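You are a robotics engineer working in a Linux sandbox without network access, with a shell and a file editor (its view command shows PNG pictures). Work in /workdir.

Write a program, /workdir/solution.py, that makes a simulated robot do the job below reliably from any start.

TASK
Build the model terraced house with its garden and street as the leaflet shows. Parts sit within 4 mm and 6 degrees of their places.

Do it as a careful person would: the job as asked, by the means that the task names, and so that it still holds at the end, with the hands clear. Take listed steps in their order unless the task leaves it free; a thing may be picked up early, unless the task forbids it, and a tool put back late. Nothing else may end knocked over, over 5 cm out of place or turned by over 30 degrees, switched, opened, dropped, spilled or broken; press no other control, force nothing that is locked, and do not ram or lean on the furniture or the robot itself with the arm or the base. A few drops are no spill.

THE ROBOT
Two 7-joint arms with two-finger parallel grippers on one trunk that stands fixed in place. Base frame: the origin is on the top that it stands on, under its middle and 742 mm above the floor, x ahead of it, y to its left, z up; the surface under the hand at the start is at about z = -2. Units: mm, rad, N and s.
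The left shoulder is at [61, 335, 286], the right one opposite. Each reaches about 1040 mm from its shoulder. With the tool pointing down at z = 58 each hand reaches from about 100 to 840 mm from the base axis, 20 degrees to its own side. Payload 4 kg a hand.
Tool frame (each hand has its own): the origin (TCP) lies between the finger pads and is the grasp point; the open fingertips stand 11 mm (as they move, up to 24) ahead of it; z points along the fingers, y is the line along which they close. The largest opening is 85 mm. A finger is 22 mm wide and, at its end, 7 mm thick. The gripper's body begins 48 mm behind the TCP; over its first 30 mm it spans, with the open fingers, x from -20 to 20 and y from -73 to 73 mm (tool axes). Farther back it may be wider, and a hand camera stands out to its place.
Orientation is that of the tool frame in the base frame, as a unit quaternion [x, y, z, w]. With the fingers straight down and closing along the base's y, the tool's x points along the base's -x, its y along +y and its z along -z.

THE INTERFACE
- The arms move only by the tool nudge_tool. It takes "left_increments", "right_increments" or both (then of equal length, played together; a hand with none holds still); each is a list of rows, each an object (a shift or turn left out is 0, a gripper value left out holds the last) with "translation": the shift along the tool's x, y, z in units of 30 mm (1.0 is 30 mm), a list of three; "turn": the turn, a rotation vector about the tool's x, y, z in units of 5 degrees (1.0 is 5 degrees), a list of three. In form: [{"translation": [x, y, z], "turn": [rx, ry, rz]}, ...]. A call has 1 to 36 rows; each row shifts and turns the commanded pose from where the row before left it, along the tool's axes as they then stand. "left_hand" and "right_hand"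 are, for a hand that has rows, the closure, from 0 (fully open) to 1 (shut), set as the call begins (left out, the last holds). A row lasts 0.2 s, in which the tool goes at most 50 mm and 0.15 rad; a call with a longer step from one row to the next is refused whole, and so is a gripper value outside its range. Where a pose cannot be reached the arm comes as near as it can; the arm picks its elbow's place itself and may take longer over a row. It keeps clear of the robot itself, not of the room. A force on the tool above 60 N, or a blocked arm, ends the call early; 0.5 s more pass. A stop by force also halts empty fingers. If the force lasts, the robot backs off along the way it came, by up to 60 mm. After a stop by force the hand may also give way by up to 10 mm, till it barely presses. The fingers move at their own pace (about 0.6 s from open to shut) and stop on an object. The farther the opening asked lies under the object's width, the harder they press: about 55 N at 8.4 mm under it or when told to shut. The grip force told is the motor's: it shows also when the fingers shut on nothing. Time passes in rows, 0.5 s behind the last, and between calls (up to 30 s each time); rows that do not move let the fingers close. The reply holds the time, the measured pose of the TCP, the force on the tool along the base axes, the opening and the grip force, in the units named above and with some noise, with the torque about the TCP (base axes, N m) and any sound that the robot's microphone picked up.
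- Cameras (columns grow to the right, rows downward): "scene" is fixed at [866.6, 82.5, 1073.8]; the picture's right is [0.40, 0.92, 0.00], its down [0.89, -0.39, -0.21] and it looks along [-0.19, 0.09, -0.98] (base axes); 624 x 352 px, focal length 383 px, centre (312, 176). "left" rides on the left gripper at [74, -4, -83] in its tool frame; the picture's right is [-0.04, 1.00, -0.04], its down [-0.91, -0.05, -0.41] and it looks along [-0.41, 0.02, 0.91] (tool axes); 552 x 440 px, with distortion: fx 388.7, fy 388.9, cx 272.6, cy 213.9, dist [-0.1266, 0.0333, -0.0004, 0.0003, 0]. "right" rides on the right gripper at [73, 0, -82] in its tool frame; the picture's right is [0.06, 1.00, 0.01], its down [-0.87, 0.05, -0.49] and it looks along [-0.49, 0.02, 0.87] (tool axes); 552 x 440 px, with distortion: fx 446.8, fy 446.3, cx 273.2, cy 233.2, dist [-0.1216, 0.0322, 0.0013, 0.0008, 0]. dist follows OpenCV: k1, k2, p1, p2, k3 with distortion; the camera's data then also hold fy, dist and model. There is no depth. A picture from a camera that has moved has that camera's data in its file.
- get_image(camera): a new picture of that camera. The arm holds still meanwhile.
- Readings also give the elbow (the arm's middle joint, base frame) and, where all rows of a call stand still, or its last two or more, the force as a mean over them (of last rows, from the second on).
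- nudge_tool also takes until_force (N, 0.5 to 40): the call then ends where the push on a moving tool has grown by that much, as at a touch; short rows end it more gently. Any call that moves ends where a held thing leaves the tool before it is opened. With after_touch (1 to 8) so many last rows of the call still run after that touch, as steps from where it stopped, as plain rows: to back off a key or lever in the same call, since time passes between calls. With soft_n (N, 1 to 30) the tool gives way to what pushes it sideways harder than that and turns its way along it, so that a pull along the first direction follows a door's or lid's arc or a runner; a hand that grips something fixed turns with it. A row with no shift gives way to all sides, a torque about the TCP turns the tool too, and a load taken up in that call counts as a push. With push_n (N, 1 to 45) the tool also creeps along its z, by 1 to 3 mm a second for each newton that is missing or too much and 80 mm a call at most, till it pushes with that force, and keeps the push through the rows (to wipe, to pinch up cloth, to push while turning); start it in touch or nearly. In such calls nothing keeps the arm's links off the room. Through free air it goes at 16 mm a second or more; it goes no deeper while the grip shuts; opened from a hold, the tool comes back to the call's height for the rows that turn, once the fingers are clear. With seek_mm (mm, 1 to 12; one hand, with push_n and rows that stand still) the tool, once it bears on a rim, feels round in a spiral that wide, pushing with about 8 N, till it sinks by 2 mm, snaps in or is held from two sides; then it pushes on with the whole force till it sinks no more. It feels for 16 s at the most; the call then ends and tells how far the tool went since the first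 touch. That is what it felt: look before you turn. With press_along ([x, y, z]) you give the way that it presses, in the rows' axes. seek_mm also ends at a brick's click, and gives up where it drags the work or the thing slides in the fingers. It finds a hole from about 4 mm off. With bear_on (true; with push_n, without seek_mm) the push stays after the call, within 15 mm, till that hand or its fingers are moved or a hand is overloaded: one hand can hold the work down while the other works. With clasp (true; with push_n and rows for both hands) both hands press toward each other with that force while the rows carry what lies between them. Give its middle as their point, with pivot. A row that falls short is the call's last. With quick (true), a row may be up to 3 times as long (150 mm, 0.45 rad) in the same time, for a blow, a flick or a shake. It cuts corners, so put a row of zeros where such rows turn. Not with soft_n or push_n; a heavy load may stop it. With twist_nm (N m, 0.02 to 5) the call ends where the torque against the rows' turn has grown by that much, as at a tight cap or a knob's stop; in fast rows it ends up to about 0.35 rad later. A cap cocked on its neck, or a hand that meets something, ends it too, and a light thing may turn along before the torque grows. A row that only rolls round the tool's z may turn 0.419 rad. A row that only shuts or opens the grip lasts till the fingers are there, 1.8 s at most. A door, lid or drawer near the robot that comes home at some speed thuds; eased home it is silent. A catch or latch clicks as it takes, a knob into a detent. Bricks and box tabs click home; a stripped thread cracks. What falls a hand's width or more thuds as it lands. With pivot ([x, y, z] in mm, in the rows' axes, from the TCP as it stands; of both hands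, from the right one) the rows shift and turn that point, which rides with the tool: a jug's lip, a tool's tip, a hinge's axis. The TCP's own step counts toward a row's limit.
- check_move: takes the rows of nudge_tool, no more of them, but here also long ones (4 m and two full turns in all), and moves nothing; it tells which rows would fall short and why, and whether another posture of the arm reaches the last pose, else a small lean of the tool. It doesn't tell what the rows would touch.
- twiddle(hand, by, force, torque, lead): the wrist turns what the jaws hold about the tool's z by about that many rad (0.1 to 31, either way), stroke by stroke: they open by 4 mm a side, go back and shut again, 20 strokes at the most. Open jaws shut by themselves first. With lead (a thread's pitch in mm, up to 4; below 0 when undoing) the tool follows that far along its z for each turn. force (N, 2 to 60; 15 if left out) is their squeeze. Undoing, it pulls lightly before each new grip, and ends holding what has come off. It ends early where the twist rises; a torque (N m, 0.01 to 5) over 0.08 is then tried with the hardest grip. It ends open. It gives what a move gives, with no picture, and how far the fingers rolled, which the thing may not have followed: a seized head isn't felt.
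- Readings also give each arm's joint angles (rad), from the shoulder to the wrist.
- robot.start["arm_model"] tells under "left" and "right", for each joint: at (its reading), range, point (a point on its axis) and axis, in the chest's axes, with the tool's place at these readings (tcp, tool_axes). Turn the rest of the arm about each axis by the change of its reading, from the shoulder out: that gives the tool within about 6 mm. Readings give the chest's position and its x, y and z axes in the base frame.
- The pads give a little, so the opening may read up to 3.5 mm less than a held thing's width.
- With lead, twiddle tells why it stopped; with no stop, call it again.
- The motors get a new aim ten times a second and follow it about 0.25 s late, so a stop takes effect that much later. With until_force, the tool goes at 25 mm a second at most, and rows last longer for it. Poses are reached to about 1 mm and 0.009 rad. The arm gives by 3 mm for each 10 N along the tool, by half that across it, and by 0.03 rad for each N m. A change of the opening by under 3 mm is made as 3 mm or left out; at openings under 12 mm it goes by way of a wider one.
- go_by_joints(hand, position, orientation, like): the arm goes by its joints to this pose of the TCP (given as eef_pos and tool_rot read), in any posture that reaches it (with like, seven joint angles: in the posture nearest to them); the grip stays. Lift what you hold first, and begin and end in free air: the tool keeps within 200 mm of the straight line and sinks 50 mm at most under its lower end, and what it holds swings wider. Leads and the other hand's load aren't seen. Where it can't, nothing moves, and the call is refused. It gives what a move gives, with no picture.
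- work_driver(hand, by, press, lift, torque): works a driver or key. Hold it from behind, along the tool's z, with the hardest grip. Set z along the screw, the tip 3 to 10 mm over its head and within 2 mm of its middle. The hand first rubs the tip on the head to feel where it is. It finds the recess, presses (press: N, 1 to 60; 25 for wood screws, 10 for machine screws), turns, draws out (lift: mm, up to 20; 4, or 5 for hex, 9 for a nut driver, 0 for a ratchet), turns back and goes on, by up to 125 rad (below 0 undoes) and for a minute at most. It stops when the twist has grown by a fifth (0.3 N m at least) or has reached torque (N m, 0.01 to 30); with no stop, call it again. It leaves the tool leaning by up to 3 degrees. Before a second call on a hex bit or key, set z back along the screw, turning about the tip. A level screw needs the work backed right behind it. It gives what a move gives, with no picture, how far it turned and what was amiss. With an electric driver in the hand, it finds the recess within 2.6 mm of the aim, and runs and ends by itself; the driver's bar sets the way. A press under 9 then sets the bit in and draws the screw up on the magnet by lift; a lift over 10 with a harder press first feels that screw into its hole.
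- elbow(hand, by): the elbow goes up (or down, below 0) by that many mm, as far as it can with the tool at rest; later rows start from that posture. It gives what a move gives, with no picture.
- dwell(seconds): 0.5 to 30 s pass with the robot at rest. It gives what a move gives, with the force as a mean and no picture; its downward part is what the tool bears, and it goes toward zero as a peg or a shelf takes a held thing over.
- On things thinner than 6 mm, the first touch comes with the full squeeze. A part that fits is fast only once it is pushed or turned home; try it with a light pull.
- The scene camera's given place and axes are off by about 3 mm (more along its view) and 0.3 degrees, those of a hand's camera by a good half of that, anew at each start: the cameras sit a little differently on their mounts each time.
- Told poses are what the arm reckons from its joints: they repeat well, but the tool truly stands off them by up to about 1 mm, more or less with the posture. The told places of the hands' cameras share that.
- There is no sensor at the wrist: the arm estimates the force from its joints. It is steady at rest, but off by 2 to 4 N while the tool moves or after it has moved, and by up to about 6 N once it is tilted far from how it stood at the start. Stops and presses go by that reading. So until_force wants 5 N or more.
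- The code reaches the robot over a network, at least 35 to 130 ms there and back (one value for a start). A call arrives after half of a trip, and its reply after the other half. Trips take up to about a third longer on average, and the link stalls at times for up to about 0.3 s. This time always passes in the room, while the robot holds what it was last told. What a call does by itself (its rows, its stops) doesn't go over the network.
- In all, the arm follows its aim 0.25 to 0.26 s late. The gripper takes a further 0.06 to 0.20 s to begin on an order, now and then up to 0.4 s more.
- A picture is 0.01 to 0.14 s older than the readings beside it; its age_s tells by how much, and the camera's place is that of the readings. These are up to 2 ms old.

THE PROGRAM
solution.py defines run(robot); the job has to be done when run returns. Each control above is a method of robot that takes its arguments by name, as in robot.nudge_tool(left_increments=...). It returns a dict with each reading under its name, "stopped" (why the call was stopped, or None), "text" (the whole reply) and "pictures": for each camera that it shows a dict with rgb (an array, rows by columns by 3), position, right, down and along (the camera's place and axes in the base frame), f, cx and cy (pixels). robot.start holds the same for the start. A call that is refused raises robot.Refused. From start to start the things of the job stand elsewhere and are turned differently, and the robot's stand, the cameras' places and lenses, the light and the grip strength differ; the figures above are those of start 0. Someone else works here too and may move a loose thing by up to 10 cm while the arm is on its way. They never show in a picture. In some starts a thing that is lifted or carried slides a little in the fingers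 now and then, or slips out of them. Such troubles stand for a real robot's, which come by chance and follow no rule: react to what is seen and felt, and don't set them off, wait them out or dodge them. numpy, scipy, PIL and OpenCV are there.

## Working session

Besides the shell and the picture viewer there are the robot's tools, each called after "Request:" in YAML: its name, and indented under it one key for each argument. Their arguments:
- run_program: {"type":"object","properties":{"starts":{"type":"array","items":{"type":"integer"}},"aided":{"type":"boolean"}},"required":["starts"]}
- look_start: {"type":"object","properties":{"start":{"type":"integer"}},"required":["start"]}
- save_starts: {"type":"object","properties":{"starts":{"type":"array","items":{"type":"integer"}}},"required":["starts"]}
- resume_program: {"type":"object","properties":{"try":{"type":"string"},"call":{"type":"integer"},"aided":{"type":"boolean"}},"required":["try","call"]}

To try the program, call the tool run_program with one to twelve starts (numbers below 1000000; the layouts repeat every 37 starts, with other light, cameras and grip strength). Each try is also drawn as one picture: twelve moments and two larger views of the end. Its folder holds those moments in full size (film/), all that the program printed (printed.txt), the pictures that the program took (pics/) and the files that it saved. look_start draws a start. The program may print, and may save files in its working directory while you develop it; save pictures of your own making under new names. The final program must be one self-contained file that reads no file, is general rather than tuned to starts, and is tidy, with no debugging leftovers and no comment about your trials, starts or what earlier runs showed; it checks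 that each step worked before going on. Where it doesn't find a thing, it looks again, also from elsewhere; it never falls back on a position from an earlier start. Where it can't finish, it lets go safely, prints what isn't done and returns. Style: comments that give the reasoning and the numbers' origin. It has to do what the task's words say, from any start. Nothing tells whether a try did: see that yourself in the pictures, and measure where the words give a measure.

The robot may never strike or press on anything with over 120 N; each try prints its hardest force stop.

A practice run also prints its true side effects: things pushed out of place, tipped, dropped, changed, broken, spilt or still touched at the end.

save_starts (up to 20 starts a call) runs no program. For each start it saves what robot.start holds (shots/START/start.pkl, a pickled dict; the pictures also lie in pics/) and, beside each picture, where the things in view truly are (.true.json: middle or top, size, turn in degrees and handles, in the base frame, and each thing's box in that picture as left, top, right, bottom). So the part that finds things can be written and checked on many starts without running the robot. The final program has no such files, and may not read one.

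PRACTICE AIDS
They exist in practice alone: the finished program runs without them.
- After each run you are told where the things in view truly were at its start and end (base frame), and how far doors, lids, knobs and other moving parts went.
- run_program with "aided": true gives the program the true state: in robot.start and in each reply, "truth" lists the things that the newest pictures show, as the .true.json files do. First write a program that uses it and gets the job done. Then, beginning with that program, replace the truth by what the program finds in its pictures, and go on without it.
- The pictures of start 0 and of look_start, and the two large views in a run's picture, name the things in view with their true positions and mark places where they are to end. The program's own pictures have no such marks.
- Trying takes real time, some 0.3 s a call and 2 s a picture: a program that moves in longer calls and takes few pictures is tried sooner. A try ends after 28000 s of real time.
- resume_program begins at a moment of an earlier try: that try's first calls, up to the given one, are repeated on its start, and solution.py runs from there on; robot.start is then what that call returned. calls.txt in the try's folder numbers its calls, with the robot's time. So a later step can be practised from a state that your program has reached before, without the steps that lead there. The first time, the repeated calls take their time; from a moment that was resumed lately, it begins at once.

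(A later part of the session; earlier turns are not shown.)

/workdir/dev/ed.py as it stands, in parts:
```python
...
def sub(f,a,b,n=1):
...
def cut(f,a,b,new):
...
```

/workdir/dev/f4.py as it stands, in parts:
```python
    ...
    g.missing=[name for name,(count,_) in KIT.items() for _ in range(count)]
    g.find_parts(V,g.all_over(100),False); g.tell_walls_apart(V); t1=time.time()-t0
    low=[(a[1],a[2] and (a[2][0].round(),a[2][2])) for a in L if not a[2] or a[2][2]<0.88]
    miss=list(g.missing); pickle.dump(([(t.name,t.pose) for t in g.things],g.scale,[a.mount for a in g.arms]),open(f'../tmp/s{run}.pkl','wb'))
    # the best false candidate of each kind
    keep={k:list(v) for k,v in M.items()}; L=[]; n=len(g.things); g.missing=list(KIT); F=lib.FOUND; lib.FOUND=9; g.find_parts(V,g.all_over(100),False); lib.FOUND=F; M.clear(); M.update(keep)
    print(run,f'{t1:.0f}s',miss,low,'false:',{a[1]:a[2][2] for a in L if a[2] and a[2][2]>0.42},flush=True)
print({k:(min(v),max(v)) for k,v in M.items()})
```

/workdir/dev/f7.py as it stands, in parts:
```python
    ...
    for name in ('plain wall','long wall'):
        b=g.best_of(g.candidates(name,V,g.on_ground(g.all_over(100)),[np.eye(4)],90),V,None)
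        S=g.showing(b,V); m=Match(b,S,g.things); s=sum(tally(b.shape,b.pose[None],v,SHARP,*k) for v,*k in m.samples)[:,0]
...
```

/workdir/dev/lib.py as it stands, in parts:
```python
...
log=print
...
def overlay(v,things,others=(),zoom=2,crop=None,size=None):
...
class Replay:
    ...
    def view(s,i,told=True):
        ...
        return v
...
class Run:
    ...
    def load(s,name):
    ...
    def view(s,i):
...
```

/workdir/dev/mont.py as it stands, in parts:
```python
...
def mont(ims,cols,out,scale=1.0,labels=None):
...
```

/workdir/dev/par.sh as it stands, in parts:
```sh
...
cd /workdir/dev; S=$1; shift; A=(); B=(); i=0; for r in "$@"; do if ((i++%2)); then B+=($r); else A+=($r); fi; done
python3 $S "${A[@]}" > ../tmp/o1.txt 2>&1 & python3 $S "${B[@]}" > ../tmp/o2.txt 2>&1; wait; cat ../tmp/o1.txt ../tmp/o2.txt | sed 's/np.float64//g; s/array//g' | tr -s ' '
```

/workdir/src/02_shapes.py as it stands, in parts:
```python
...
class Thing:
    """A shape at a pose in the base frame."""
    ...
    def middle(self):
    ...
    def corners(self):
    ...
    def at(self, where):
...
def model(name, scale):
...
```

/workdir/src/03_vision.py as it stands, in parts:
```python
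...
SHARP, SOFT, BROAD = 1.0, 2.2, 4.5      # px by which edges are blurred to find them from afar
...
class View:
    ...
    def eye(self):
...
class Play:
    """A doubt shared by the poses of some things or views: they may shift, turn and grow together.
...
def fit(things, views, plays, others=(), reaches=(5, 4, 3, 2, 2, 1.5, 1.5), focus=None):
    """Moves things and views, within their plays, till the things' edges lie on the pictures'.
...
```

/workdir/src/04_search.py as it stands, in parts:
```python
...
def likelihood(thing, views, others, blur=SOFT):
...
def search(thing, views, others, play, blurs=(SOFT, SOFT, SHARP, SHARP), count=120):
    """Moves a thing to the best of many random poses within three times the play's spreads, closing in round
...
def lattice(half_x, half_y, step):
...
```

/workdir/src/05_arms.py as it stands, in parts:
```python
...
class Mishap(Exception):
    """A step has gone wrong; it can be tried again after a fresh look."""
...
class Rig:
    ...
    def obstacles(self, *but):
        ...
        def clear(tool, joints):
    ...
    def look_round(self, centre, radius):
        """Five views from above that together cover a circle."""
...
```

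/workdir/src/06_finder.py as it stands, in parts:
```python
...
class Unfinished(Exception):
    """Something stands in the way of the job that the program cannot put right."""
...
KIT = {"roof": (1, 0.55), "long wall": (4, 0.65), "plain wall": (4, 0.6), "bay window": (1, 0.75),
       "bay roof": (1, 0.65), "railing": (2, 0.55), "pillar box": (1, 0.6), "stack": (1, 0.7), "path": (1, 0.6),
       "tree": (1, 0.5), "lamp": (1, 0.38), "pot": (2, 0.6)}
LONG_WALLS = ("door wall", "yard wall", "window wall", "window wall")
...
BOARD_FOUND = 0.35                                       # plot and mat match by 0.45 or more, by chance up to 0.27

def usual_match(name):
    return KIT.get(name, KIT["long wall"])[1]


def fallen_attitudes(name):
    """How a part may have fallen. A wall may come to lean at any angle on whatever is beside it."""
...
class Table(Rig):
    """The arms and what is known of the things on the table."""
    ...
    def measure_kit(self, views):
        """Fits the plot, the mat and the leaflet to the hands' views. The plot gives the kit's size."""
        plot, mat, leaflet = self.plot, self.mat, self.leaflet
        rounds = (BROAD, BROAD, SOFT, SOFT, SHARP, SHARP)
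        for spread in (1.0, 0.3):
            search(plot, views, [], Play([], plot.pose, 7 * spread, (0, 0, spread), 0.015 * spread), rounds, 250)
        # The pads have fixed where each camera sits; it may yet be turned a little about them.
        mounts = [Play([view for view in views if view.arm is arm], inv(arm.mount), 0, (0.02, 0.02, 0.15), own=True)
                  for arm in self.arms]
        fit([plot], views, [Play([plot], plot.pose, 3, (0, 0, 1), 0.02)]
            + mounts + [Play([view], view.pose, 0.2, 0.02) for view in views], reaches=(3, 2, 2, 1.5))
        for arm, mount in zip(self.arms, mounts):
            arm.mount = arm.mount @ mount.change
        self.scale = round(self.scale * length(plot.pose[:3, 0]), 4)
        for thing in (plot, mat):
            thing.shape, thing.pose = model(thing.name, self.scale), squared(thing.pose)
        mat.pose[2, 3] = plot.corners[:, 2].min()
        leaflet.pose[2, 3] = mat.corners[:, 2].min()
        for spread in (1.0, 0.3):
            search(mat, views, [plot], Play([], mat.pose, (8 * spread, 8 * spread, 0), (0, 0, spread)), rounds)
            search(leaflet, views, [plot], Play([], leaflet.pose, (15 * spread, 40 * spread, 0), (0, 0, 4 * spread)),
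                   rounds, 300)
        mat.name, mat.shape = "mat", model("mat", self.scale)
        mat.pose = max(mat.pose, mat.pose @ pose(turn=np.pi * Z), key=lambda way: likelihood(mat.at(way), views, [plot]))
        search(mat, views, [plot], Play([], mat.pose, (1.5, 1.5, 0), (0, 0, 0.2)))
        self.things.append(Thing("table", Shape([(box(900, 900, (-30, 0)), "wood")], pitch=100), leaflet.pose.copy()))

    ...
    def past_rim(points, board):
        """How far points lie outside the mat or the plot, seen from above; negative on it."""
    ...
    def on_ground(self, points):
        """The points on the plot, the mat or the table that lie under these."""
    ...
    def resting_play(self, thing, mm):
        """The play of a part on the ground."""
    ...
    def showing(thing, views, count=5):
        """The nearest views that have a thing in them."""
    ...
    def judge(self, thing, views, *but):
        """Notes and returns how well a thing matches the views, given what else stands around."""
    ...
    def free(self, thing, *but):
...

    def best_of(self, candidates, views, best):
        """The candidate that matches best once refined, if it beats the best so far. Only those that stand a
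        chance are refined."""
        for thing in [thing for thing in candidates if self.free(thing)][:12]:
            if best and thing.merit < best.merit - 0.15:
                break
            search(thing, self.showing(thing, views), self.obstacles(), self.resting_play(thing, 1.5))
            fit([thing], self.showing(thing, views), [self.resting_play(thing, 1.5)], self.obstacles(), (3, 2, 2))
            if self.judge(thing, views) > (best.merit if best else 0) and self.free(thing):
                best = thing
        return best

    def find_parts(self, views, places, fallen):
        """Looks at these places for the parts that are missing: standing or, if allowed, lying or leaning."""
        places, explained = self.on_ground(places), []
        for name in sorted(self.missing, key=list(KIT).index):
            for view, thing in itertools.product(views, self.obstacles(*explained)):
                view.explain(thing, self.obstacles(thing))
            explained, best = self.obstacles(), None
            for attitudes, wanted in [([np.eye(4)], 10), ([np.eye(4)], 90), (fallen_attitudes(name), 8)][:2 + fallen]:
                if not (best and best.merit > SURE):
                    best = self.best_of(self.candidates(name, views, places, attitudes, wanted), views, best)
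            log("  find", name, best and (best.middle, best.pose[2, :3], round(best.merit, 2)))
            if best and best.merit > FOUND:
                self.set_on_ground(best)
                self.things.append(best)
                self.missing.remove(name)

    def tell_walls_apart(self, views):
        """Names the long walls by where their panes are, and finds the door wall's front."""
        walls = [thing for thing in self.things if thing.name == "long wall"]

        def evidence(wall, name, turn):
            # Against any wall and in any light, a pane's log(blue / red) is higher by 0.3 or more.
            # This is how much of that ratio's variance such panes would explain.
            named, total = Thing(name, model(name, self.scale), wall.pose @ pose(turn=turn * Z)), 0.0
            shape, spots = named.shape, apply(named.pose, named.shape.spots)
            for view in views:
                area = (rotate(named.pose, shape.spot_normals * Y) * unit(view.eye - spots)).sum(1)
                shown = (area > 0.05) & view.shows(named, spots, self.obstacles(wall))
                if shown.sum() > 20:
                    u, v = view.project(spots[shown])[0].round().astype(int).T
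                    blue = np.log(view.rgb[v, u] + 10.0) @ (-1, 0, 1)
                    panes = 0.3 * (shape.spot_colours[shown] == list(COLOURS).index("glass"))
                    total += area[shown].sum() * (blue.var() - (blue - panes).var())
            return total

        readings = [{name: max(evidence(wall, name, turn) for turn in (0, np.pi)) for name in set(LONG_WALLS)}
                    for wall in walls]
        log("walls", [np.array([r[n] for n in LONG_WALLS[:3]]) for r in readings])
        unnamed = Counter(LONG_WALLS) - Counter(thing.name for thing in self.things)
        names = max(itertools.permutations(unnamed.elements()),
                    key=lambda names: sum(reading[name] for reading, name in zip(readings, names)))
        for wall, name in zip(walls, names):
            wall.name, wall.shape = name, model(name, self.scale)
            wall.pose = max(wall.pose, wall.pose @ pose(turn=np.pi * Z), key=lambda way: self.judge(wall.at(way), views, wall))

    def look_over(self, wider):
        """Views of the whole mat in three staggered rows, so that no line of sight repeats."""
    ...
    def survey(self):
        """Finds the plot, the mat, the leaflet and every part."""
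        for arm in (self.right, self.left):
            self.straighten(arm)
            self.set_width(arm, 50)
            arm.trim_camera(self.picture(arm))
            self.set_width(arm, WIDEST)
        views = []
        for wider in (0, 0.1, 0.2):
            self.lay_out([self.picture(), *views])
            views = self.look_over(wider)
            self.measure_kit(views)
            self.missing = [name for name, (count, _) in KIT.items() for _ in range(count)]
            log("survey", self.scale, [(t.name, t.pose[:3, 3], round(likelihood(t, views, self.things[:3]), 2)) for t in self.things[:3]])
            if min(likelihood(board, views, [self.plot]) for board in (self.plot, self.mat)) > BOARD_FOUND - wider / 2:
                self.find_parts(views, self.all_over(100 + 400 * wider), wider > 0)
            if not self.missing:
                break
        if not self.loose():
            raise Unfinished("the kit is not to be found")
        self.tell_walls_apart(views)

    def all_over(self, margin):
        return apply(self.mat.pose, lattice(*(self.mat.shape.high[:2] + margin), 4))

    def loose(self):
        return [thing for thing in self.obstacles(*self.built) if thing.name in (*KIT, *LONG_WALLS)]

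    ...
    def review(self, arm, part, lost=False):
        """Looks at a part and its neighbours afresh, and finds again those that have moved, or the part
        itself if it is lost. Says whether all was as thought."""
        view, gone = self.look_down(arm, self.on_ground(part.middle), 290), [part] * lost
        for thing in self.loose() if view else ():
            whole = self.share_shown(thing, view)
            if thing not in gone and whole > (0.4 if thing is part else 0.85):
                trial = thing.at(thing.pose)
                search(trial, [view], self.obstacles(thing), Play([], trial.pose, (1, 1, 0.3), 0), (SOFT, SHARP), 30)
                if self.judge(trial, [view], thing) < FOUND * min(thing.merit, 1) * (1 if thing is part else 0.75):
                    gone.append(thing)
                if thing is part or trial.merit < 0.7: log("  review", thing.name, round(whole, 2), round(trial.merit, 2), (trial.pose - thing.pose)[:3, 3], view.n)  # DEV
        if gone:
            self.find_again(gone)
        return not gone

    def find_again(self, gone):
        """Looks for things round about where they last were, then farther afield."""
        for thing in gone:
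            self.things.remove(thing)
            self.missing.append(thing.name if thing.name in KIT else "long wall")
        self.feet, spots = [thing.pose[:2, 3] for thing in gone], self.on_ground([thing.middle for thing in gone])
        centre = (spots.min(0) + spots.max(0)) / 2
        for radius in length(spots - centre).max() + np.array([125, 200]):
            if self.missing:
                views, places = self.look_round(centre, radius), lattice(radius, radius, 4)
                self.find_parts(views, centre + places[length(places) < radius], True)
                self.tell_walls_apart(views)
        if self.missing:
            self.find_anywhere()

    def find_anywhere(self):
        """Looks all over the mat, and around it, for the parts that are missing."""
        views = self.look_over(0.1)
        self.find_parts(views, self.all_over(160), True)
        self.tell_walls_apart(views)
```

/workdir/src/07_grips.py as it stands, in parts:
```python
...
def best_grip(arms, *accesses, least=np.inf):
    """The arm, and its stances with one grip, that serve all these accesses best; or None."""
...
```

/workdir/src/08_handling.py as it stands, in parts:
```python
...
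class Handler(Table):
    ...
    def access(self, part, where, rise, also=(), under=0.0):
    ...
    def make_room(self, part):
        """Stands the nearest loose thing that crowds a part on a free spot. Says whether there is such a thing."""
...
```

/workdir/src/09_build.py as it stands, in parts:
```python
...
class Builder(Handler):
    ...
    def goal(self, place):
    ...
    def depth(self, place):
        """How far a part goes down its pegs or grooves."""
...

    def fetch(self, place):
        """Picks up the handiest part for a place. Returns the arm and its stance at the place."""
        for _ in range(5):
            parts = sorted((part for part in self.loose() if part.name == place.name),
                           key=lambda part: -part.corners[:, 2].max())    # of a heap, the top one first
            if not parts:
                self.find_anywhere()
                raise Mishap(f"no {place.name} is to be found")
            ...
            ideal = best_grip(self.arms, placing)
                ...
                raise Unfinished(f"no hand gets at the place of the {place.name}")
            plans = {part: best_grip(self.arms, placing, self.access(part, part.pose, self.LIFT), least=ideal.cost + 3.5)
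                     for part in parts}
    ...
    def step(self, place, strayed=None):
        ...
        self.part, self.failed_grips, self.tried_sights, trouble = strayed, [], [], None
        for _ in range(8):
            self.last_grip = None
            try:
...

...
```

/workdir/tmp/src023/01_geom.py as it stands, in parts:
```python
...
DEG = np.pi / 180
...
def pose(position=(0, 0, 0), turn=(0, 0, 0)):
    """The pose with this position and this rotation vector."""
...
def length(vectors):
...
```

```bash
cd /workdir/dev; sed -n 1,28p ../src/02_shapes.py; grep -n '"long wall"\|"yard wall"\|"door wall"\|"window wall"\|"plain wall"' ../src/02_shapes.py; cat > ../tmp/q5.py <<'E'
import lib
from lib import *
lib.log=lambda *a:None
def show(tag,t): print('  ',tag,t.name,t.middle.round(1),(t.pose[2,:3]*np.sign(t.pose[2,1])).round(2),round(t.merit,2),flush=True)
def polish(g,thing,views,sh,tu,blurs,count):
    rival=thing.at(thing.pose); V=g.showing(thing,views); others=g.obstacles(thing)
    search(rival,V,others,Play([],thing.pose@pose(thing.shape.middle),sh,tu),blurs,count)
    search(rival,V,others,g.resting_play(rival,0.7),(SOFT,SHARP,SHARP),200)
    m=g.judge(rival,views,thing); r2=rival.at(rival.pose)
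    fit([r2],V,[g.resting_play(r2,1.5)],others,(2,2,1.5)); g.judge(r2,views,thing)
    return rival,r2
for a in sys.argv[1:]:
    run,i=a.split(':'); i=int(i); r=Run(run); g=r.g
    V=[r.view(k) for k in range(i,i+5)]; print(a,g.missing,len(g.things))
    c=np.mean([v.eye for v in V],0)*(1,1,0); c=np.array([v.eye+v.pose[:3,2]*v.eye[2]/-v.pose[2,2] for v in V]).mean(0)
    pl=lattice(125,125,4); n=len(g.things); g.missing=g.missing[:1]
    t0=time.time(); F=lib.FOUND; lib.FOUND=0.4; g.find_parts(V,c+pl[length(pl)<125],True); lib.FOUND=F; print('  t',round(time.time()-t0))
    for t in g.things[n:]:
        show('found',t)
        for named in (0,1):
            if named: g.tell_walls_apart(V); g.judge(t,V); show('named',t)
            t0=time.time(); p,q=polish(g,t,V,(2,3,4),(6,1.5,1),(SOFT,SOFT,SOFT,SHARP,SHARP),1500); show('pol %.0fs'%(time.time()-t0),p); show('   fit',q)
E
python3 - 025_start13:55 025_start13:66 025_start13:79 025_start13:92 025_start13:97 < ../tmp/q5.py
```

```text
# ---------------------------------------------------------------------------------------------
# Shapes: every thing is a few convex solids, with printed lines and coloured patches
# ---------------------------------------------------------------------------------------------

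# Colours as ranges of log(red / green), log(blue / green) and brightness. They are wide enough for
# the cameras' casts (about 0.1 either way) and for faces in shade (a third as bright as the top).
COLOURS = {
    "wood": ((0.00, 0.32), (-0.55, -0.12), (60, 255)),
    "cream": ((-0.10, 0.14), (-0.28, 0.05), (50, 255)),
    "white": ((-0.12, 0.12), (-0.12, 0.10), (140, 255)),
    "tiles": ((-0.08, 0.15), (-0.12, 0.12), (30, 255)),
    "slate": ((-0.16, 0.08), (-0.01, 0.22), (40, 175)),
    "glass": ((-0.40, 0.08), (-0.08, 0.30), (10, 200)),
    "black": ((-0.10, 0.20), (-0.18, 0.15), (0, 75)),
    "brick": ((0.28, 0.90), (-0.55, 0.05), (25, 170)),
    "bark": ((0.00, 0.60), (-0.55, 0.05), (0, 90)),
    "stock": ((0.06, 0.30), (-0.40, -0.10), (30, 150)),
    "clay": ((0.22, 0.75), (-0.85, -0.12), (45, 220)),
    "red": ((0.55, 2.50), (-1.60, 0.70), (15, 190)),
    "leaf": ((-1.20, -0.25), (-1.40, -0.30), (20, 150)),
    "lawn": ((-0.38, -0.02), (-0.90, -0.10), (80, 240)),
    "paper": ((-0.12, 0.15), (-0.25, 0.10), (140, 255)),
    "print": ((-0.05, 0.90), (-0.55, 0.10), (20, 220)),
    "felt": ((-0.70, -0.08), (-0.30, 0.02), (20, 130)),
}


328:    "long wall": wall_model(132.8, "print"),
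329:    "door wall": wall_model(132.8, "cream", "wood", [((-45, -23), (8, 58)), ((6, 48), (4, 50))]),
330:    "yard wall": wall_model(132.8, "stock", panes=[((-17, 17), (12, 56))]),
331:    "window wall": wall_model(132.8, "brick", panes=[((-43, -17), (10, 55)), ((17, 43), (10, 55))]),
332:    "plain wall": wall_model(92.8, "brick"),
356:ONE_WAY = ("plot", "mat", "leaflet", "roof", "door wall", "bay window", "bay roof")
025_start13:55 ['long wall', 'long wall'] 22
  t 11
   found long wall [ 573.2 -163.5    8.3] [-0.    0.97  0.24] 0.65
   pol 0s long wall [ 571.4 -163.3   13.4] [-0.05  0.94  0.35] 0.67
      fit long wall [ 571.6 -163.5   13.1] [-0.04  0.93  0.38] 0.65
   named yard wall [ 573.2 -163.5    8.3] [-0.    0.97  0.24] 0.62
   pol 0s yard wall [ 571.5 -163.4   13.1] [-0.03  0.92  0.38] 0.65
      fit yard wall [ 571.9 -163.5   12.3] [-0.03  0.92  0.4 ] 0.62
025_start13:66 ['long wall'] 23
  t 10
   found long wall [ 570.5 -164.    15.3] [-0.    0.88  0.47] 0.66
   pol 0s long wall [ 570.2 -164.2   15.4] [-0.01  0.87  0.5 ] 0.69
      fit long wall [ 570.3 -164.    14.3] [0.01 0.87 0.49] 0.66
   named yard wall [ 570.5 -164.    15.3] [-0.    0.88  0.47] 0.66
   pol 0s yard wall [ 570.4 -163.9   14.4] [-0.01  0.87  0.48] 0.68
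      fit yard wall [ 570.4 -164.    14. ] [0.   0.88 0.48] 0.66
025_start13:79 ['long wall'] 23
  t 10
   found long wall [ 573.7 -162.2    9.4] [0.   0.96 0.28] 0.72
   pol 0s long wall [ 572.2 -162.3   14.2] [-0.06  0.94  0.33] 0.66
      fit long wall [ 572.3 -162.2   14.3] [-0.07  0.95  0.32] 0.66
   named yard wall [ 573.7 -162.2    9.4] [0.   0.96 0.28] 0.73
   pol 0s yard wall [ 573.2 -162.1   13.5] [-0.03  0.89  0.46] 0.63
      fit yard wall [ 573.  -162.2   13.5] [-0.03  0.89  0.45] 0.63
025_start13:92 ['long wall'] 23
  t 9
   found long wall [ 573.6 -162.     9.4] [0.   0.96 0.28] 0.73
   pol 0s long wall [ 570.1 -161.9   14.3] [-0.05  0.91  0.42] 0.65
      fit long wall [ 570.3 -162.    13. ] [-0.04  0.9   0.42] 0.65
   named yard wall [ 573.6 -162.     9.4] [0.   0.96 0.28] 0.69
   pol 0s yard wall [ 571.3 -162.    11.2] [-0.    0.9   0.45] 0.64
      fit yard wall [ 571.4 -162.    11.2] [-0.    0.9   0.43] 0.64
025_start13:97 ['long wall'] 23
  t 10
   found long wall [ 570.9 -161.8   15.4] [-0.01  0.89  0.46] 0.66
   pol 0s long wall [ 570.9 -161.7   12.5] [-0.01  0.89  0.46] 0.66
      fit long wall [ 570.9 -161.8   12.6] [-0.01  0.89  0.46] 0.66
   named yard wall [ 570.9 -161.8   15.4] [-0.01  0.89  0.46] 0.55
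   pol 0s yard wall [ 573.1 -161.8   11.3] [-0.02  0.94  0.35] 0.68
      fit yard wall [ 573.1 -162.    11.2] [-0.    0.94  0.34] 0.69
```

```bash
cd /workdir/dev; cat > ../tmp/q6.py <<'E'
import lib
from lib import *
lib.log=lambda *a:None
r=Run('025_start13'); g=r.g
V=[r.view(k) for k in range(97,102)]
r.load('step_470'); t=[t for t in g.things if t.name=='yard wall'][0]; print(t.middle,t.pose[2,:3],g.judge(t,V))
low=t.corners[np.argsort(t.corners[:,2])[:2]].mean(0)
ims=[]
for ang in (-8,-4,0,4,8,12,16):
    u=t.at(pose(low,t.pose[:3,0]*ang*DEG*np.sign(-t.pose[1,0]))@pose(-low)@t.pose); print(ang,u.middle,u.pose[2,:3],round(g.judge(u,V,t),2),[round(g.judge(u,[v],t),2) for v in V])
    if ang in (0,12): ims+=[overlay(v,[u],g.obstacles(t),crop=True,size=520) for v in V[:3]]
mont(ims,3,'/workdir/tmp/a.png'); print([v.eye.round() for v in V])
E
python3 - < ../tmp/q6.py | sed 's/np.float64//g'
```

```text
[ 573.61 -161.96    9.46] [0.   0.96 0.28] 0.8171557919878011
-8 [ 574.82 -161.98    5.23] [0.   0.99 0.15] 0.57 [(0.51), (0.56), (0.59), (0.53), (0.41)]
-4 [ 574.29 -161.97    7.37] [0.   0.98 0.21] 0.68 [(0.61), (0.69), (0.67), (0.61), (0.55)]
0 [ 573.61 -161.96    9.46] [0.   0.96 0.28] 0.82 [(0.84), (0.77), (0.7), (0.72), (0.69)]
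4 [ 572.79 -161.94   11.5 ] [0.   0.94 0.35] 0.76 [(0.76), (0.72), (0.64), (0.76), (0.61)]
8 [ 571.83 -161.92   13.48] [0.   0.91 0.41] 0.69 [(0.61), (0.77), (0.63), (0.67), (0.51)]
12 [ 570.73 -161.9    15.38] [0.   0.88 0.48] 0.63 [(0.54), (0.7), (0.67), (0.6), (0.43)]
16 [ 569.51 -161.88   17.21] [0.   0.84 0.54] 0.61 [(0.48), (0.62), (0.71), (0.59), (0.41)]
[array([ 699., -163.,  359.]), array([620., -58., 358.]), array([498., -98., 358.]), array([ 498., -226.,  360.]), array([ 620., -267.,  360.])]
```

View /workdir/tmp/a.png

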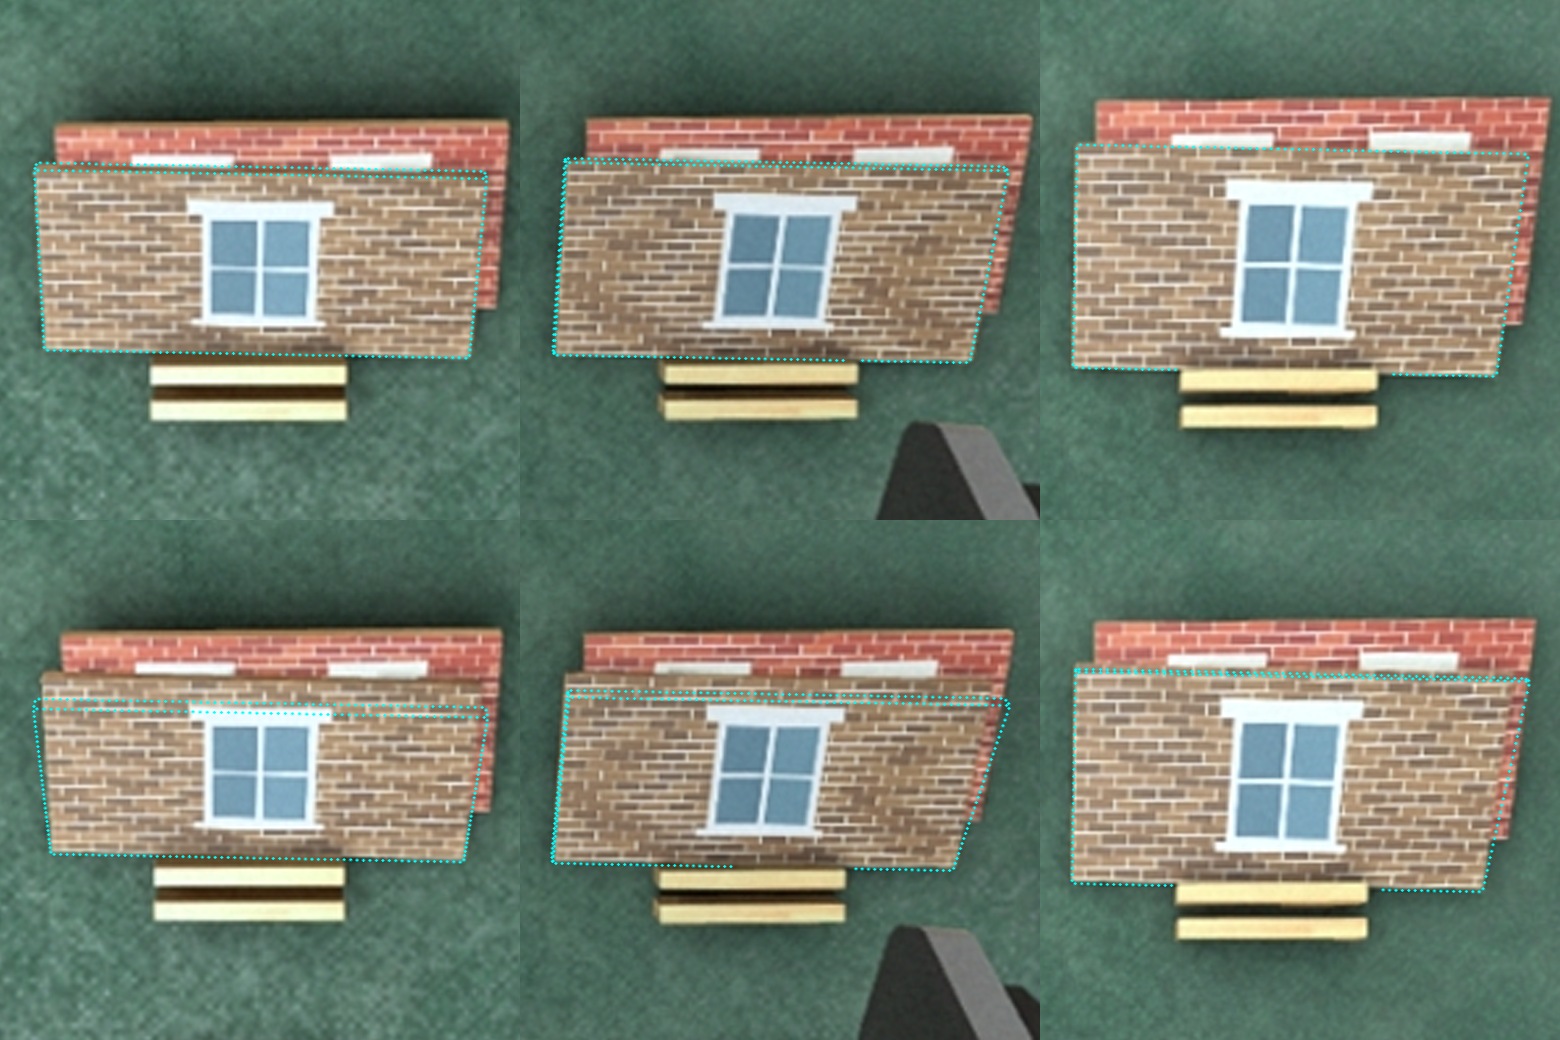

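```bash
cd /workdir/dev; cat > ../tmp/q5.py <<'E'
import sys; sys.path.insert(0,'/workdir/dev')
import lib
from lib import *
lib.log=lambda *a:None
def show(tag,t): return f'{tag} {t.middle.round(1)} {(t.pose[2,:3]*np.sign(t.pose[2,1])).round(2)} {t.merit:.2f} | '
def rock(g,thing,views,blurs):
    rival=thing.at(thing.pose); V=g.showing(thing,views); others=g.obstacles(thing)
    foot=min(thing.pose,thing.pose@pose(2*thing.shape.middle),key=lambda e:e[2,3])
    search(rival,V,others,Play([],foot,(0.7,0.7,0.7),(6,0.7,0.7)),blurs,600)
    fit([rival],V,[g.resting_play(rival,1.5)],others,(2,1.5)); g.judge(rival,views,thing)
    return rival
for a in sys.argv[1:]:
    run,i=a.split(':'); i=int(i); r=Run(run); g=r.g
    V=[r.view(k) for k in range(i,i+5)]
    c=np.array([v.eye+v.pose[:3,2]*v.eye[2]/-v.pose[2,2] for v in V]).mean(0)
    pl=lattice(125,125,4); n=len(g.things); g.missing=g.missing[:1]
    F=lib.FOUND; lib.FOUND=0.4; g.find_parts(V,c+pl[length(pl)<125],True); lib.FOUND=F
    for t in g.things[n:]:
        out=show(a,t)+show('sharp',rock(g,t,V,(SHARP,)*5))
        for v in V: v.unexplained[:]=1; v.blurred.clear()
        g.judge(t,V); out+=f'{t.merit:.2f} '+show('raw',rock(g,t,V,(SHARP,)*5)); print(out,flush=True)
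E
cat par.sh; ./par.sh ../tmp/q5.py 025_start13:55 025_start13:66 025_start13:79 025_start13:92 025_start13:97 025_start13:60 025_start19:131| tr -s ' '
```

```text
#!/bin/bash
# par.sh script.py args... : split the args over two processes
cd /workdir/dev; S=$1; shift; A=(); B=(); i=0; for r in "$@"; do if ((i++%2)); then B+=($r); else A+=($r); fi; done
python3 $S "${A[@]}" > ../tmp/o1.txt 2>&1 & python3 $S "${B[@]}" > ../tmp/o2.txt 2>&1; wait; cat ../tmp/o1.txt ../tmp/o2.txt | sed 's/np.float64//g; s/array//g' | tr -s ' '
025_start13:55 [ 573.2 -163.5 8.3] [-0. 0.97 0.24] 0.65 | sharp [ 573.2 -163.5 9. ] [-0. 0.97 0.25] 0.65 | 0.73 raw [ 573. -163.5 9.4] [-0. 0.96 0.27] 0.77 | 
025_start13:79 [ 573.7 -162.2 9.4] [0. 0.96 0.28] 0.72 | sharp [ 573.6 -162.1 9.4] [-0. 0.96 0.28] 0.73 | 0.83 raw [ 573.6 -162.1 9.4] [-0. 0.96 0.28] 0.84 | 
025_start13:97 [ 570.9 -161.8 15.4] [-0.01 0.89 0.46] 0.66 | sharp [ 573.6 -161.9 9.5] [0. 0.96 0.28] 0.75 | 0.67 raw [ 573.6 -161.9 9.5] [0. 0.96 0.28] 0.84 | 
025_start19:131 [ 560.6 -259.2 15.1] [0.03 0.98 0.21] 1.20 | sharp [ 560.7 -259.2 15.5] [0.03 0.98 0.21] 1.20 | 1.20 raw [ 560.7 -259.2 15.5] [0.03 0.98 0.21] 1.21 | 
025_start13:66 [ 570.5 -164. 15.3] [-0. 0.88 0.47] 0.66 | sharp [ 573.1 -163.7 10.4] [-0. 0.96 0.29] 0.68 | 0.70 raw [ 573. -163.7 10.4] [-0. 0.96 0.29] 0.76 | 
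025_start13:92 [ 573.6 -162. 9.4] [0. 0.96 0.28] 0.73 | sharp [ 573.6 -162. 9.4] [0. 0.96 0.28] 0.73 | 0.82 raw [ 573.6 -162. 9.4] [0. 0.96 0.28] 0.82 | 
```

```bash
cd /workdir/dev; cat ed.py; python3 - <<'E'
from ed import *
cut(6,'''            search(thing, self.showing(thing, views), self.obstacles(), self.resting_play(thing, 1.5))''','''            if self.judge(thing, views) > (best''','''            showing, others = self.showing(thing, views), self.obstacles()
            search(thing, showing, others, self.resting_play(thing, 1.5))
            fit([thing], showing, [self.resting_play(thing, 1.5)], others, (3, 2, 2))
            if thing.fallen and thing.name.endswith("wall"):
                # Blurred, any course of bricks passes for an edge. So the wall is rocked on its lower edge, in sharp.
                edge = min(thing.pose, thing.pose @ pose(2 * thing.shape.middle), key=lambda edge: edge[2, 3])
                search(thing, showing, others, Play([], edge, 0.7, (6, 0.7, 0.7)), (SHARP,) * 5, 600)
                fit([thing], showing, [self.resting_play(thing, 1.5)], others, (2, 1.5))
''')
E
grep -n -A16 "def best_of" ../src/06_finder.py | tail -8; cat > ../tmp/q5.py <<'E'
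import sys; sys.path.insert(0,'/workdir/dev')
import lib
from lib import *
lib.log=lambda *a:None
J=[]; oj=Table.judge
def j(self,t,views,*but):
    m=oj(self,t,views,*but); J.append(t); return m
for a in sys.argv[1:]:
    run,i=a.split(':'); i=int(i); r=Run(run); g=r.g
    V=[r.view(k) for k in range(i,i+5)]
    c=np.array([v.eye+v.pose[:3,2]*v.eye[2]/-v.pose[2,2] for v in V]).mean(0)
    pl=lattice(125,125,4); n=len(g.things); g.missing=g.missing[:1]; J.clear(); Table.judge=j
    F=lib.FOUND; lib.FOUND=9; t0=time.time(); g.find_parts(V,c+pl[length(pl)<125],True); lib.FOUND=F; Table.judge=oj
    print(a,round(time.time()-t0)); seen=[]
    for t in sorted(J,key=lambda t:-t.merit):
        if all(length(t.middle-s.middle)>3 for s in seen) and len(seen)<3:
            seen.append(t)
            nm=[max(g.judge(Thing(n,model(n,g.scale),t.pose@pose(turn=k*np.pi*Z)@pose(2*f*t.shape.middle,f*np.pi*Y)),V) for k in (0,1) for f in (0,1)) for n in LONG_WALLS[:3]]
            print('   ',t.middle.round(1),abs(t.pose[2,2]).round(2),round(t.merit,2),np.round(nm,2),round(likelihood(t,V,g.obstacles(),SHARP),2),flush=True)
E
./par.sh ../tmp/q5.py 025_start13:55 025_start13:66 025_start13:79 025_start13:92 025_start13:97
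```

```text
import glob
def _f(f): return glob.glob(f'/workdir/src/0{f}_*.py')[0] if isinstance(f,int) else f
def sub(f,a,b,n=1):
    f=_f(f); s=open(f).read(); assert s.count(a)>=1,(f,a); open(f,'w').write(s.replace(a,b) if n==0 else s.replace(a,b,n))
def cut(f,a,b,new):
    f=_f(f); s=open(f).read(); i=s.index(a); j=s.index(b,i) if b else len(s); open(f,'w').write(s[:i]+new+s[j:])
170-            if thing.fallen and thing.name.endswith("wall"):
171-                # Blurred, any course of bricks passes for an edge. So the wall is rocked on its lower edge, in sharp.
172-                edge = min(thing.pose, thing.pose @ pose(2 * thing.shape.middle), key=lambda edge: edge[2, 3])
173-                search(thing, showing, others, Play([], edge, 0.7, (6, 0.7, 0.7)), (SHARP,) * 5, 600)
174-                fit([thing], showing, [self.resting_play(thing, 1.5)], others, (2, 1.5))
175-            if self.judge(thing, views) > (best.merit if best else 0) and self.free(thing):
176-                best = thing
177-        return best
025_start13:55 20
 [ 586.4 -163.3 13.3] 0.12 0.65 [0.51 0.52 0.26] 0.4
 [ 573.2 -163.5 9. ] 0.24 0.65 [0.59 0.64 0.14] 0.43
 [ 569.1 -163.6 10.5] 0.43 0.63 [0.57 0.61 0.17] 0.36
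025_start13:79 17
 [ 573.6 -162.1 9.4] 0.28 0.73 [0.66 0.73 0.17] 0.49
 [ 586.6 -162. 11.5] 0.18 0.69 [0.56 0.58 0.29] 0.44
 [ 586.1 -162.5 18. ] 0.07 0.66 [0.51 0.53 0.25] 0.4
025_start13:97 10
 [ 573.6 -161.9 9.5] 0.28 0.75 [0.68 0.73 0.2 ] 0.49
 [ 586.9 -168.8 10.4] 0.25 0.66 [0.56 0.55 0.3 ] 0.4
 [ 581.9 -162.4 16.1] 0.39 0.59 [0.5 0.52 0.2 ] 0.33
025_start13:66 19
 [ 573. -163.6 10.4] 0.29 0.68 [0.61 0.68 0.16] 0.44
 [ 569.8 -164. 17.5] 0.54 0.67 [0.6 0.66 0.21] 0.37
 [ 586.7 -168.7 11.6] 0.25 0.65 [0.55 0.56 0.28] 0.4
025_start13:92 17
 [ 573.5 -162. 9.4] 0.28 0.73 [0.66 0.7 0.18] 0.5
 [ 586.9 -168.6 10.1] 0.25 0.64 [0.54 0.52 0.28] 0.4
 [ 574.9 -162.1 19.1] 0.49 0.63 [0.56 0.58 0.19] 0.34
```

```bash
cd /workdir/dev; python3 - <<'E'
from ed import *
cut(6,'''    def best_of(''','''    def find_parts(''','''    def unnamed_walls(self):
        return list((Counter(LONG_WALLS) - Counter(thing.name for thing in self.things)).elements())

    def rock(self, wall, views):
        """Refines a fallen wall's pose. Blurred, any course of bricks passes for an edge, so it is matched sharply
        while it is rocked on its lower edge."""
        edge = min(wall.pose, wall.pose @ pose(2 * wall.shape.middle), key=lambda edge: edge[2, 3])
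        search(wall, views, self.obstacles(), Play([], edge, 0.7, (6, 0.7, 0.7)), (SHARP,) * 5, 600)
        fit([wall], views, [self.resting_play(wall, 1.5)], self.obstacles(), (2, 1.5))
        if wall.name == "long wall":                     # of two in a heap, only the upper shows one print all over
            printed = max((Thing(name, model(name, self.scale), wall.pose @ pose(turn=turn * Z))
                           for name in self.unnamed_walls() for turn in (0, np.pi)), key=lambda way: self.judge(way, views))
            wall.shape, wall.pose = printed.shape, printed.pose

    def best_of(self, candidates, views, best):
        """The candidate that matches best once refined, if it beats the best so far. Only those that stand a
        chance are refined."""
        for thing in [thing for thing in candidates if self.free(thing)][:12]:
            if best and thing.merit < best.merit - 0.15:
                break
            search(thing, self.showing(thing, views), self.obstacles(), self.resting_play(thing, 1.5))
            fit([thing], self.showing(thing, views), [self.resting_play(thing, 1.5)], self.obstacles(), (3, 2, 2))
            if thing.fallen and thing.name.endswith("wall"):
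                self.rock(thing, self.showing(thing, views))
            if self.judge(thing, views) > (best.merit if best else 0) and self.free(thing):
                best = thing
        return best

''')
sub(6,'''        unnamed = Counter(LONG_WALLS) - Counter(thing.name for thing in self.things)
        names = max(itertools.permutations(unnamed.elements()),''','''        names = max(itertools.permutations(self.unnamed_walls()),''')
sub(6,'''        mat.pose = max(mat.pose, mat.pose @ pose(turn=np.pi * Z), key=lambda way: likelihood(mat.at(way), views, [plot]))
        search(mat, views, [plot], Play([], mat.pose, (1.5, 1.5, 0), (0, 0, 0.2)))
''','''        # Its fittings tell which way round the mat lies, and fix it better than its rim does.
        ways = [mat.at(mat.pose @ pose(turn=turn * Z)) for turn in (0, np.pi)]
        for way, spread in itertools.product(ways, (1.0, 1.0, 0.2)):
            way.merit = search(way, views, [plot], Play([], way.pose, (7 * spread, 7 * spread, 0), (0, 0, spread)), rounds, 300)
        mat.pose = max(ways, key=lambda way: way.merit).pose
''')
cut(6,'''            self.missing = [name for name, (count, _) in KIT.items()''','''    def all_over(''','''            log("survey", self.scale, [(t.name, t.pose[:3, 3], round(likelihood(t, views, self.things[:3]), 2)) for t in self.things[:3]])
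            if min(likelihood(board, views, [self.plot]) for board in (self.plot, self.mat)) > BOARD_FOUND - wider / 3:
                break
        else:
            raise Unfinished("the plot and the mat are not to be found")
        self.missing = [name for name, (count, _) in KIT.items() for _ in range(count)]
        self.find_parts(views, self.all_over(100))
        if self.missing:
            self.find_anywhere()

''')
sub(6,'''    def find_parts(self, views, places, fallen):
        """Looks at these places for the parts that are missing: standing or, if allowed, lying or leaning."""''','''    def find_parts(self, views, places):
        """Looks at these places for the parts that are missing: standing, or else lying or leaning."""''')
sub(6,'''(fallen_attitudes(name), 8)][:2 + fallen]:''','''(fallen_attitudes(name), 8)]:''')
sub(6,'''                self.missing.remove(name)
''','''                self.missing.remove(name)
        self.tell_walls_apart(views)
''')
cut(6,'''    def find_again(''',None,'''    def find_again(self, gone):
        """Looks for things round about where they last were, then farther afield."""
        for thing in gone:
            self.things.remove(thing)
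            self.missing.append(thing.name if thing.name in KIT else "long wall")
        self.last_seen += gone
        spots = self.on_ground([thing.middle for thing in gone])
        centre = (spots.min(0) + spots.max(0)) / 2
        for radius in length(spots - centre).max() + np.array([125, 200]):
            if self.missing:
                views, places = self.look_round(centre, radius), lattice(radius, radius, 4)
                # The fingers may have to go close by the mat's bars, so those are placed by the same views.
                fit([self.mat], views, [Play([self.mat], pose(centre), (2, 2, 0), (0, 0, 0.2))], self.obstacles())
                self.find_parts(views, centre + places[length(places) < radius])
        if self.missing:
            self.find_anywhere()

    def find_anywhere(self):
        """Looks all over the mat, and around it, for the parts that are missing."""
        self.find_parts(self.look_over(0.1), self.all_over(160))
''')
E
grep -n "feet" ../src/*.py trace.py lib.py topple.py; grep -n -B1 -A12 "^def state\|^def restore" *.py | cut -c1-220
```

```text
../src/06_finder.py:41:        self.feet = []                                   # where those last stood
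../src/06_finder.py:126:        if self.feet and thing.name.endswith(("wall", "pot", "stack", "bay window")):
../src/06_finder.py:128:                             key=lambda way: length(self.feet - way[:2, 3]).min() + 2 * way[2, 3])
lib.py-72-
lib.py:73:def restore(g,d):
lib.py-74-    g.scale=d['scale']
lib.py-75-    g.things=[Thing(n,Shape([(box(900, 900, (-30, 0)), "wood")], pitch=100) if n=='table' else model(n,1.0 if n=='leaflet' else g.scale),p) for n,p in d['things']]
lib.py-76-    if len(g.things)>2: g.plot,g.mat,g.leaflet=g.things[:3]
lib.py-77-    g.built={g.things[a]:LEAFLET[b] for a,b in d.get('built2') or [(a,k) for k,(a,b) in enumerate(d.get('built',[]))]}; g.left.aside=d.get('aside',680)
lib.py-78-    for t,m in zip(g.things,d.get('merits',[1]*99)): t.merit=m
lib.py-79-    g.missing=list(d['missing'])
lib.py-80-    for a in g.arms:
lib.py-81-        k=d['arms'][a.side]; a.pose,a.width,a.joints,a.hold,a.mount=k['pose'],k['width'],k['joints'],k['hold'],k['mount']; a.grip=k.get('grip',a.hold); a.load=k['load'] and g.things[k['load']]
lib.py-82-class Run:
lib.py-83-    def __init__(s,run):
lib.py-84-        s.dir=glob.glob(f'/workdir/runs/{run}')[0]; s.start=pickle.load(open(s.dir+'/start.pkl','rb')); s.g=Builder(s)
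lib.py-85-    def get_image(s,camera): return s.d
--
trace.py-25-    _pk.dump(dict(views=[(v.n,v.pose) for v in views],things=[(t.name,at if at is not None and t is things[0] else t.pose) for t in g.things],drawn=[g.things.index(t) for t in things],scale=g.scale),open(f"sn
trace.py:26:def state(g):
trace.py-27-    return dict(things=[(t.name,t.pose) for t in g.things],scale=g.scale,built2=[(g.things.index(a),LEAFLET.index(b)) for a,b in g.built.items()],merits=[t.merit for t in g.things],aside=g.left.aside,missing=
trace.py-28-        arms={a.side:dict(pose=a.pose,width=a.width,joints=a.joints,hold=a.hold,grip=a.grip,mount=a.mount,load=a.load and g.things.index(a.load)) for a in g.arms})
trace.py-29-def dump(g,tag,**k): _pk.dump(dict(**state(g),**k),open(f"{tag}_{_S['c']}.pkl",'wb'))
trace.py-30-_run=run
trace.py-31-def run(robot):
trace.py-32-    _pk.dump(robot.start,open('start.pkl','wb')); _S['truth']=robot.start.get('truth')
trace.py-33-    try: _run(_Spy(robot))
trace.py-34-    except Exception: log(_tb.format_exc()); print(_tb.format_exc()[-90:])
trace.py-35-    print(f"real {_tm.time()-_T0:.0f} cpu {_tm.process_time():.0f} sim {_S['t']:.0f} pics {_S['n']}")
```

```bash
cd /workdir/dev; python3 - <<'E'
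from ed import *
sub(6,'''def usual_match(name):
    return KIT.get(name, KIT["long wall"])[1]
''','''def kind(name):
    return "long wall" if name in LONG_WALLS else name


def usual_match(name):
    return KIT[kind(name)][1]
''')
sub(6,'''        self.feet = []                                   # where those last stood''','''        self.lost = []                                   # those parts as they were last seen''')
sub(6,'''        if self.feet and thing.name.endswith(''','''        feet = [lost.pose[:2, 3] for lost in self.lost if kind(lost.name) == thing.name]
        if feet and thing.name.endswith(''')
sub(6,'length(self.feet - way','length(feet - way')
sub(6,'''if thing.name in (*KIT, *LONG_WALLS)]''','''if kind(thing.name) in KIT]''')
cut(6,'''    def find_again(''','''                views, places = self.look_round''','''    def find_again(self, *gone):
        """Looks for these things, or else for those lost earlier: round about where they were, then farther afield."""
        self.lost = [*gone, *(thing for thing in self.lost if kind(thing.name) in self.missing)]
        self.things = [thing for thing in self.things if thing not in gone]
        self.missing += [kind(thing.name) for thing in gone]
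        for beyond in (125, 200):                        # a thing may have been moved by 100 mm
            if self.missing and self.lost:
                spots = self.on_ground([thing.middle for thing in gone or self.lost])
                centre = (spots.min(0) + spots.max(0)) / 2
                radius = length(spots - centre).max() + beyond
''')
sub(6,'self.find_again(gone)','self.find_again(*gone)')
cut(9,'''            parts = sorted((part for part in self.loose() if part.name == place.name),''','''            plans = {part: best_grip''','''            parts = self.parts_for(place)
            placing = self.access(parts[0], self.goal(place), self.depth(place) + self.HOVER)
            ideal = best_grip(self.arms, placing)
            if not ideal:
                self.make_room(placing.part)
                raise Mishap(f"no hand gets at the place of the {place.name}")
''')
sub(9,'''    def fetch(self, place):''','''    def parts_for(self, place):
        """The parts to choose from. One that has fallen onto the plot is in the way and has to go first; of a
        heap, the top one should."""
        if not any(part.name == place.name for part in self.loose()):
            self.find_again()
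        parts = sorted((part for part in self.loose() if part.name == place.name), key=lambda part: -part.corners[:, 2].max())
        if not parts:
            any(self.make_room(lost) for lost in self.lost if lost.name == place.name)    # it may lie under something
            raise Mishap(f"no {place.name} is to be found")
        return [part for part in parts if self.past_rim(part.middle, self.plot) < 0] or parts

    def fetch(self, place):''')
sub(9,'for _ in range(8):\n            self.last_grip','for _ in range(12):\n            self.last_grip')
sub('f4.py',",False); g.tell_walls_apart(V)",")"); sub('f4.py',"g.all_over(100),False)","g.all_over(100))")
E
cat f4.sh; time ./f4.sh 025_start19 025_start12 025_start13 025_start14 025_start15 025_start16
```

```text
#!/bin/bash
# offline survey on runs, two at a time
cd /workdir/dev; A=(); B=(); i=0; for r in "$@"; do if ((i++%2)); then B+=($r); else A+=($r); fi; done
python3 f4.py "${A[@]}" > ../tmp/o1.txt 2>&1 & python3 f4.py "${B[@]}" > ../tmp/o2.txt 2>&1; wait; cat ../tmp/o1.txt ../tmp/o2.txt | sed 's/np.float64//g; s/array//g; s/[()]//g' | tr -s ' '
Traceback most recent call last:
 File "/workdir/dev/f4.py", line 25, in <module>
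 keep={k:listv for k,v in M.items}; L=[]; n=leng.things; g.missing=listKIT; F=lib.FOUND; lib.FOUND=9; g.find_partsV,g.all_over100; lib.FOUND=F; M.clear; M.updatekeep
 ~~~~~~~~~~~~^^^^^^^^^^^^^^^^^^^
 File "/workdir/src/06_finder.py", line 206, in find_parts
 best = self.best_ofself.candidatesname, views, places, attitudes, wanted, views, best
 File "/workdir/src/06_finder.py", line 192, in best_of
 self.rockthing, self.showingthing, views
 ~~~~~~~~~^^^^^^^^^^^^^^^^^^^^^^^^^^^^^^^^^^^
 File "/workdir/src/06_finder.py", line 179, in rock
 printed = maxThingname, modelname, self.scale, wall.pose @ poseturn=turn * Z
 for name in self.unnamed_walls for turn in 0, np.pi, key=lambda way: self.judgeway, views
ValueError: max iterable argument is empty
Traceback most recent call last:
 File "/workdir/dev/f4.py", line 25, in <module>
 keep={k:listv for k,v in M.items}; L=[]; n=leng.things; g.missing=listKIT; F=lib.FOUND; lib.FOUND=9; g.find_partsV,g.all_over100; lib.FOUND=F; M.clear; M.updatekeep
 ~~~~~~~~~~~~^^^^^^^^^^^^^^^^^^^
 File "/workdir/src/06_finder.py", line 206, in find_parts
 best = self.best_ofself.candidatesname, views, places, attitudes, wanted, views, best
 File "/workdir/src/06_finder.py", line 192, in best_of
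 self.rockthing, self.showingthing, views
 ~~~~~~~~~^^^^^^^^^^^^^^^^^^^^^^^^^^^^^^^^^^^
 File "/workdir/src/06_finder.py", line 179, in rock
 printed = maxThingname, modelname, self.scale, wall.pose @ poseturn=turn * Z
 for name in self.unnamed_walls for turn in 0, np.pi, key=lambda way: self.judgeway, views
ValueError: max iterable argument is empty
real	3m46.401s
user	7m15.626s
sys	0m0.717s
```

```bash
cd /workdir/dev; python3 - <<'E'
from ed import *
cut('f4.py',"    # the best false candidate","print({k:(min(v)","""    import resource
    print(run,f'{t1:.0f}s',miss,low,'mat',round(likelihood(g.mat,V,[g.plot]),2),resource.getrusage(0).ru_maxrss//1000,'MB',flush=True)
    if os.environ.get('FALSE'):
        g.unnamed_walls=lambda:list(LONG_WALLS); F=lib.FOUND; lib.FOUND=9
        for k in KIT:
            L=[]; g.missing=[k]; t0=time.time(); g.find_parts(V,g.all_over(100)); print('  ',k,L[0][2] and (L[0][2][0].round(),L[0][2][2]),round(time.time()-t0),'s',resource.getrusage(0).ru_maxrss//1000,flush=True)
        lib.FOUND=F
""")
sub('f4.py','import lib\n','import lib,os\n')
E
time FALSE=1 ./f4.sh 025_start19 025_start13
```

```text
025_start19 87s [] [] mat 0.03 333 MB
 roof [841., 552., 31.], 0.49 81 s 354
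 long wall [772., 258., 25.], 0.61 65 s 354
 plain wall [ 824., -399., 6.], 0.76 42 s 354
 bay window [395., -12., 19.], 0.25 35 s 354
 bay roof [341., 199., 5.], 0.06 10 s 354
 railing [ 698., -399., 14.], 0.34 19 s 354
 pillar box [ 832., -422., 5.], 0.37 7 s 354
 stack [791., 204., 9.], 0.53 11 s 354
 path [405., 220., -1.], 0.39 19 s 354
 tree [ 823., -388., 19.], 0.08 12 s 354
 lamp [400., 207., 5.], 0.33 18 s 354
 pot [ 796., -199., 3.], 0.35 8 s 354
{'roof': 0.49, 1.11, 'long wall': 0.61, 1.11, 'plain wall': 0.76, 1.17, 'bay window': 0.25, 0.98, 'bay roof': 0.06, 1.16, 'railing': 0.34, 0.94, 'pillar box': 0.37, 0.95, 'stack': 0.53, 0.98, 'path': 0.39, 0.91, 'tree': 0.08, 1.16, 'lamp': 0.33, 1.47, 'pot': 0.35, 1.27}
025_start13 80s [] [] mat 0.04 333 MB
 roof [781., -13., 29.], 0.36 71 s 333
 long wall [ 482., -438., -7.], 0.56 59 s 333
 plain wall [ 764., -368., 7.], 0.64 40 s 333
 bay window [329., -9., -3.], 0.25 34 s 333
 bay roof [302., -90., 15.], 0.18 9 s 333
 railing [715., 376., -7.], 0.29 18 s 333
 pillar box [ 771., -470., -1.], 0.29 7 s 333
 stack [729., 180., 2.], 0.52 13 s 333
 path [ 307., -120., 17.], 0.36 15 s 333
 tree [402., -55., 31.], 0.1 15 s 333
 lamp [380., 397., 39.], 0.09 15 s 333
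 pot [ 730., -458., -1.], 0.49 8 s 333
{'roof': 0.36, 1.11, 'long wall': 0.56, 1.11, 'plain wall': 0.64, 1.15, 'bay window': 0.25, 0.97, 'bay roof': 0.18, 1.17, 'railing': 0.29, 1.01, 'pillar box': 0.29, 1.34, 'stack': 0.52, 1.14, 'path': 0.36, 1.03, 'tree': 0.1, 1.2, 'lamp': 0.09, 1.48, 'pot': 0.49, 1.22}
real	6m53.343s
user	13m12.095s
sys	0m0.760s
```

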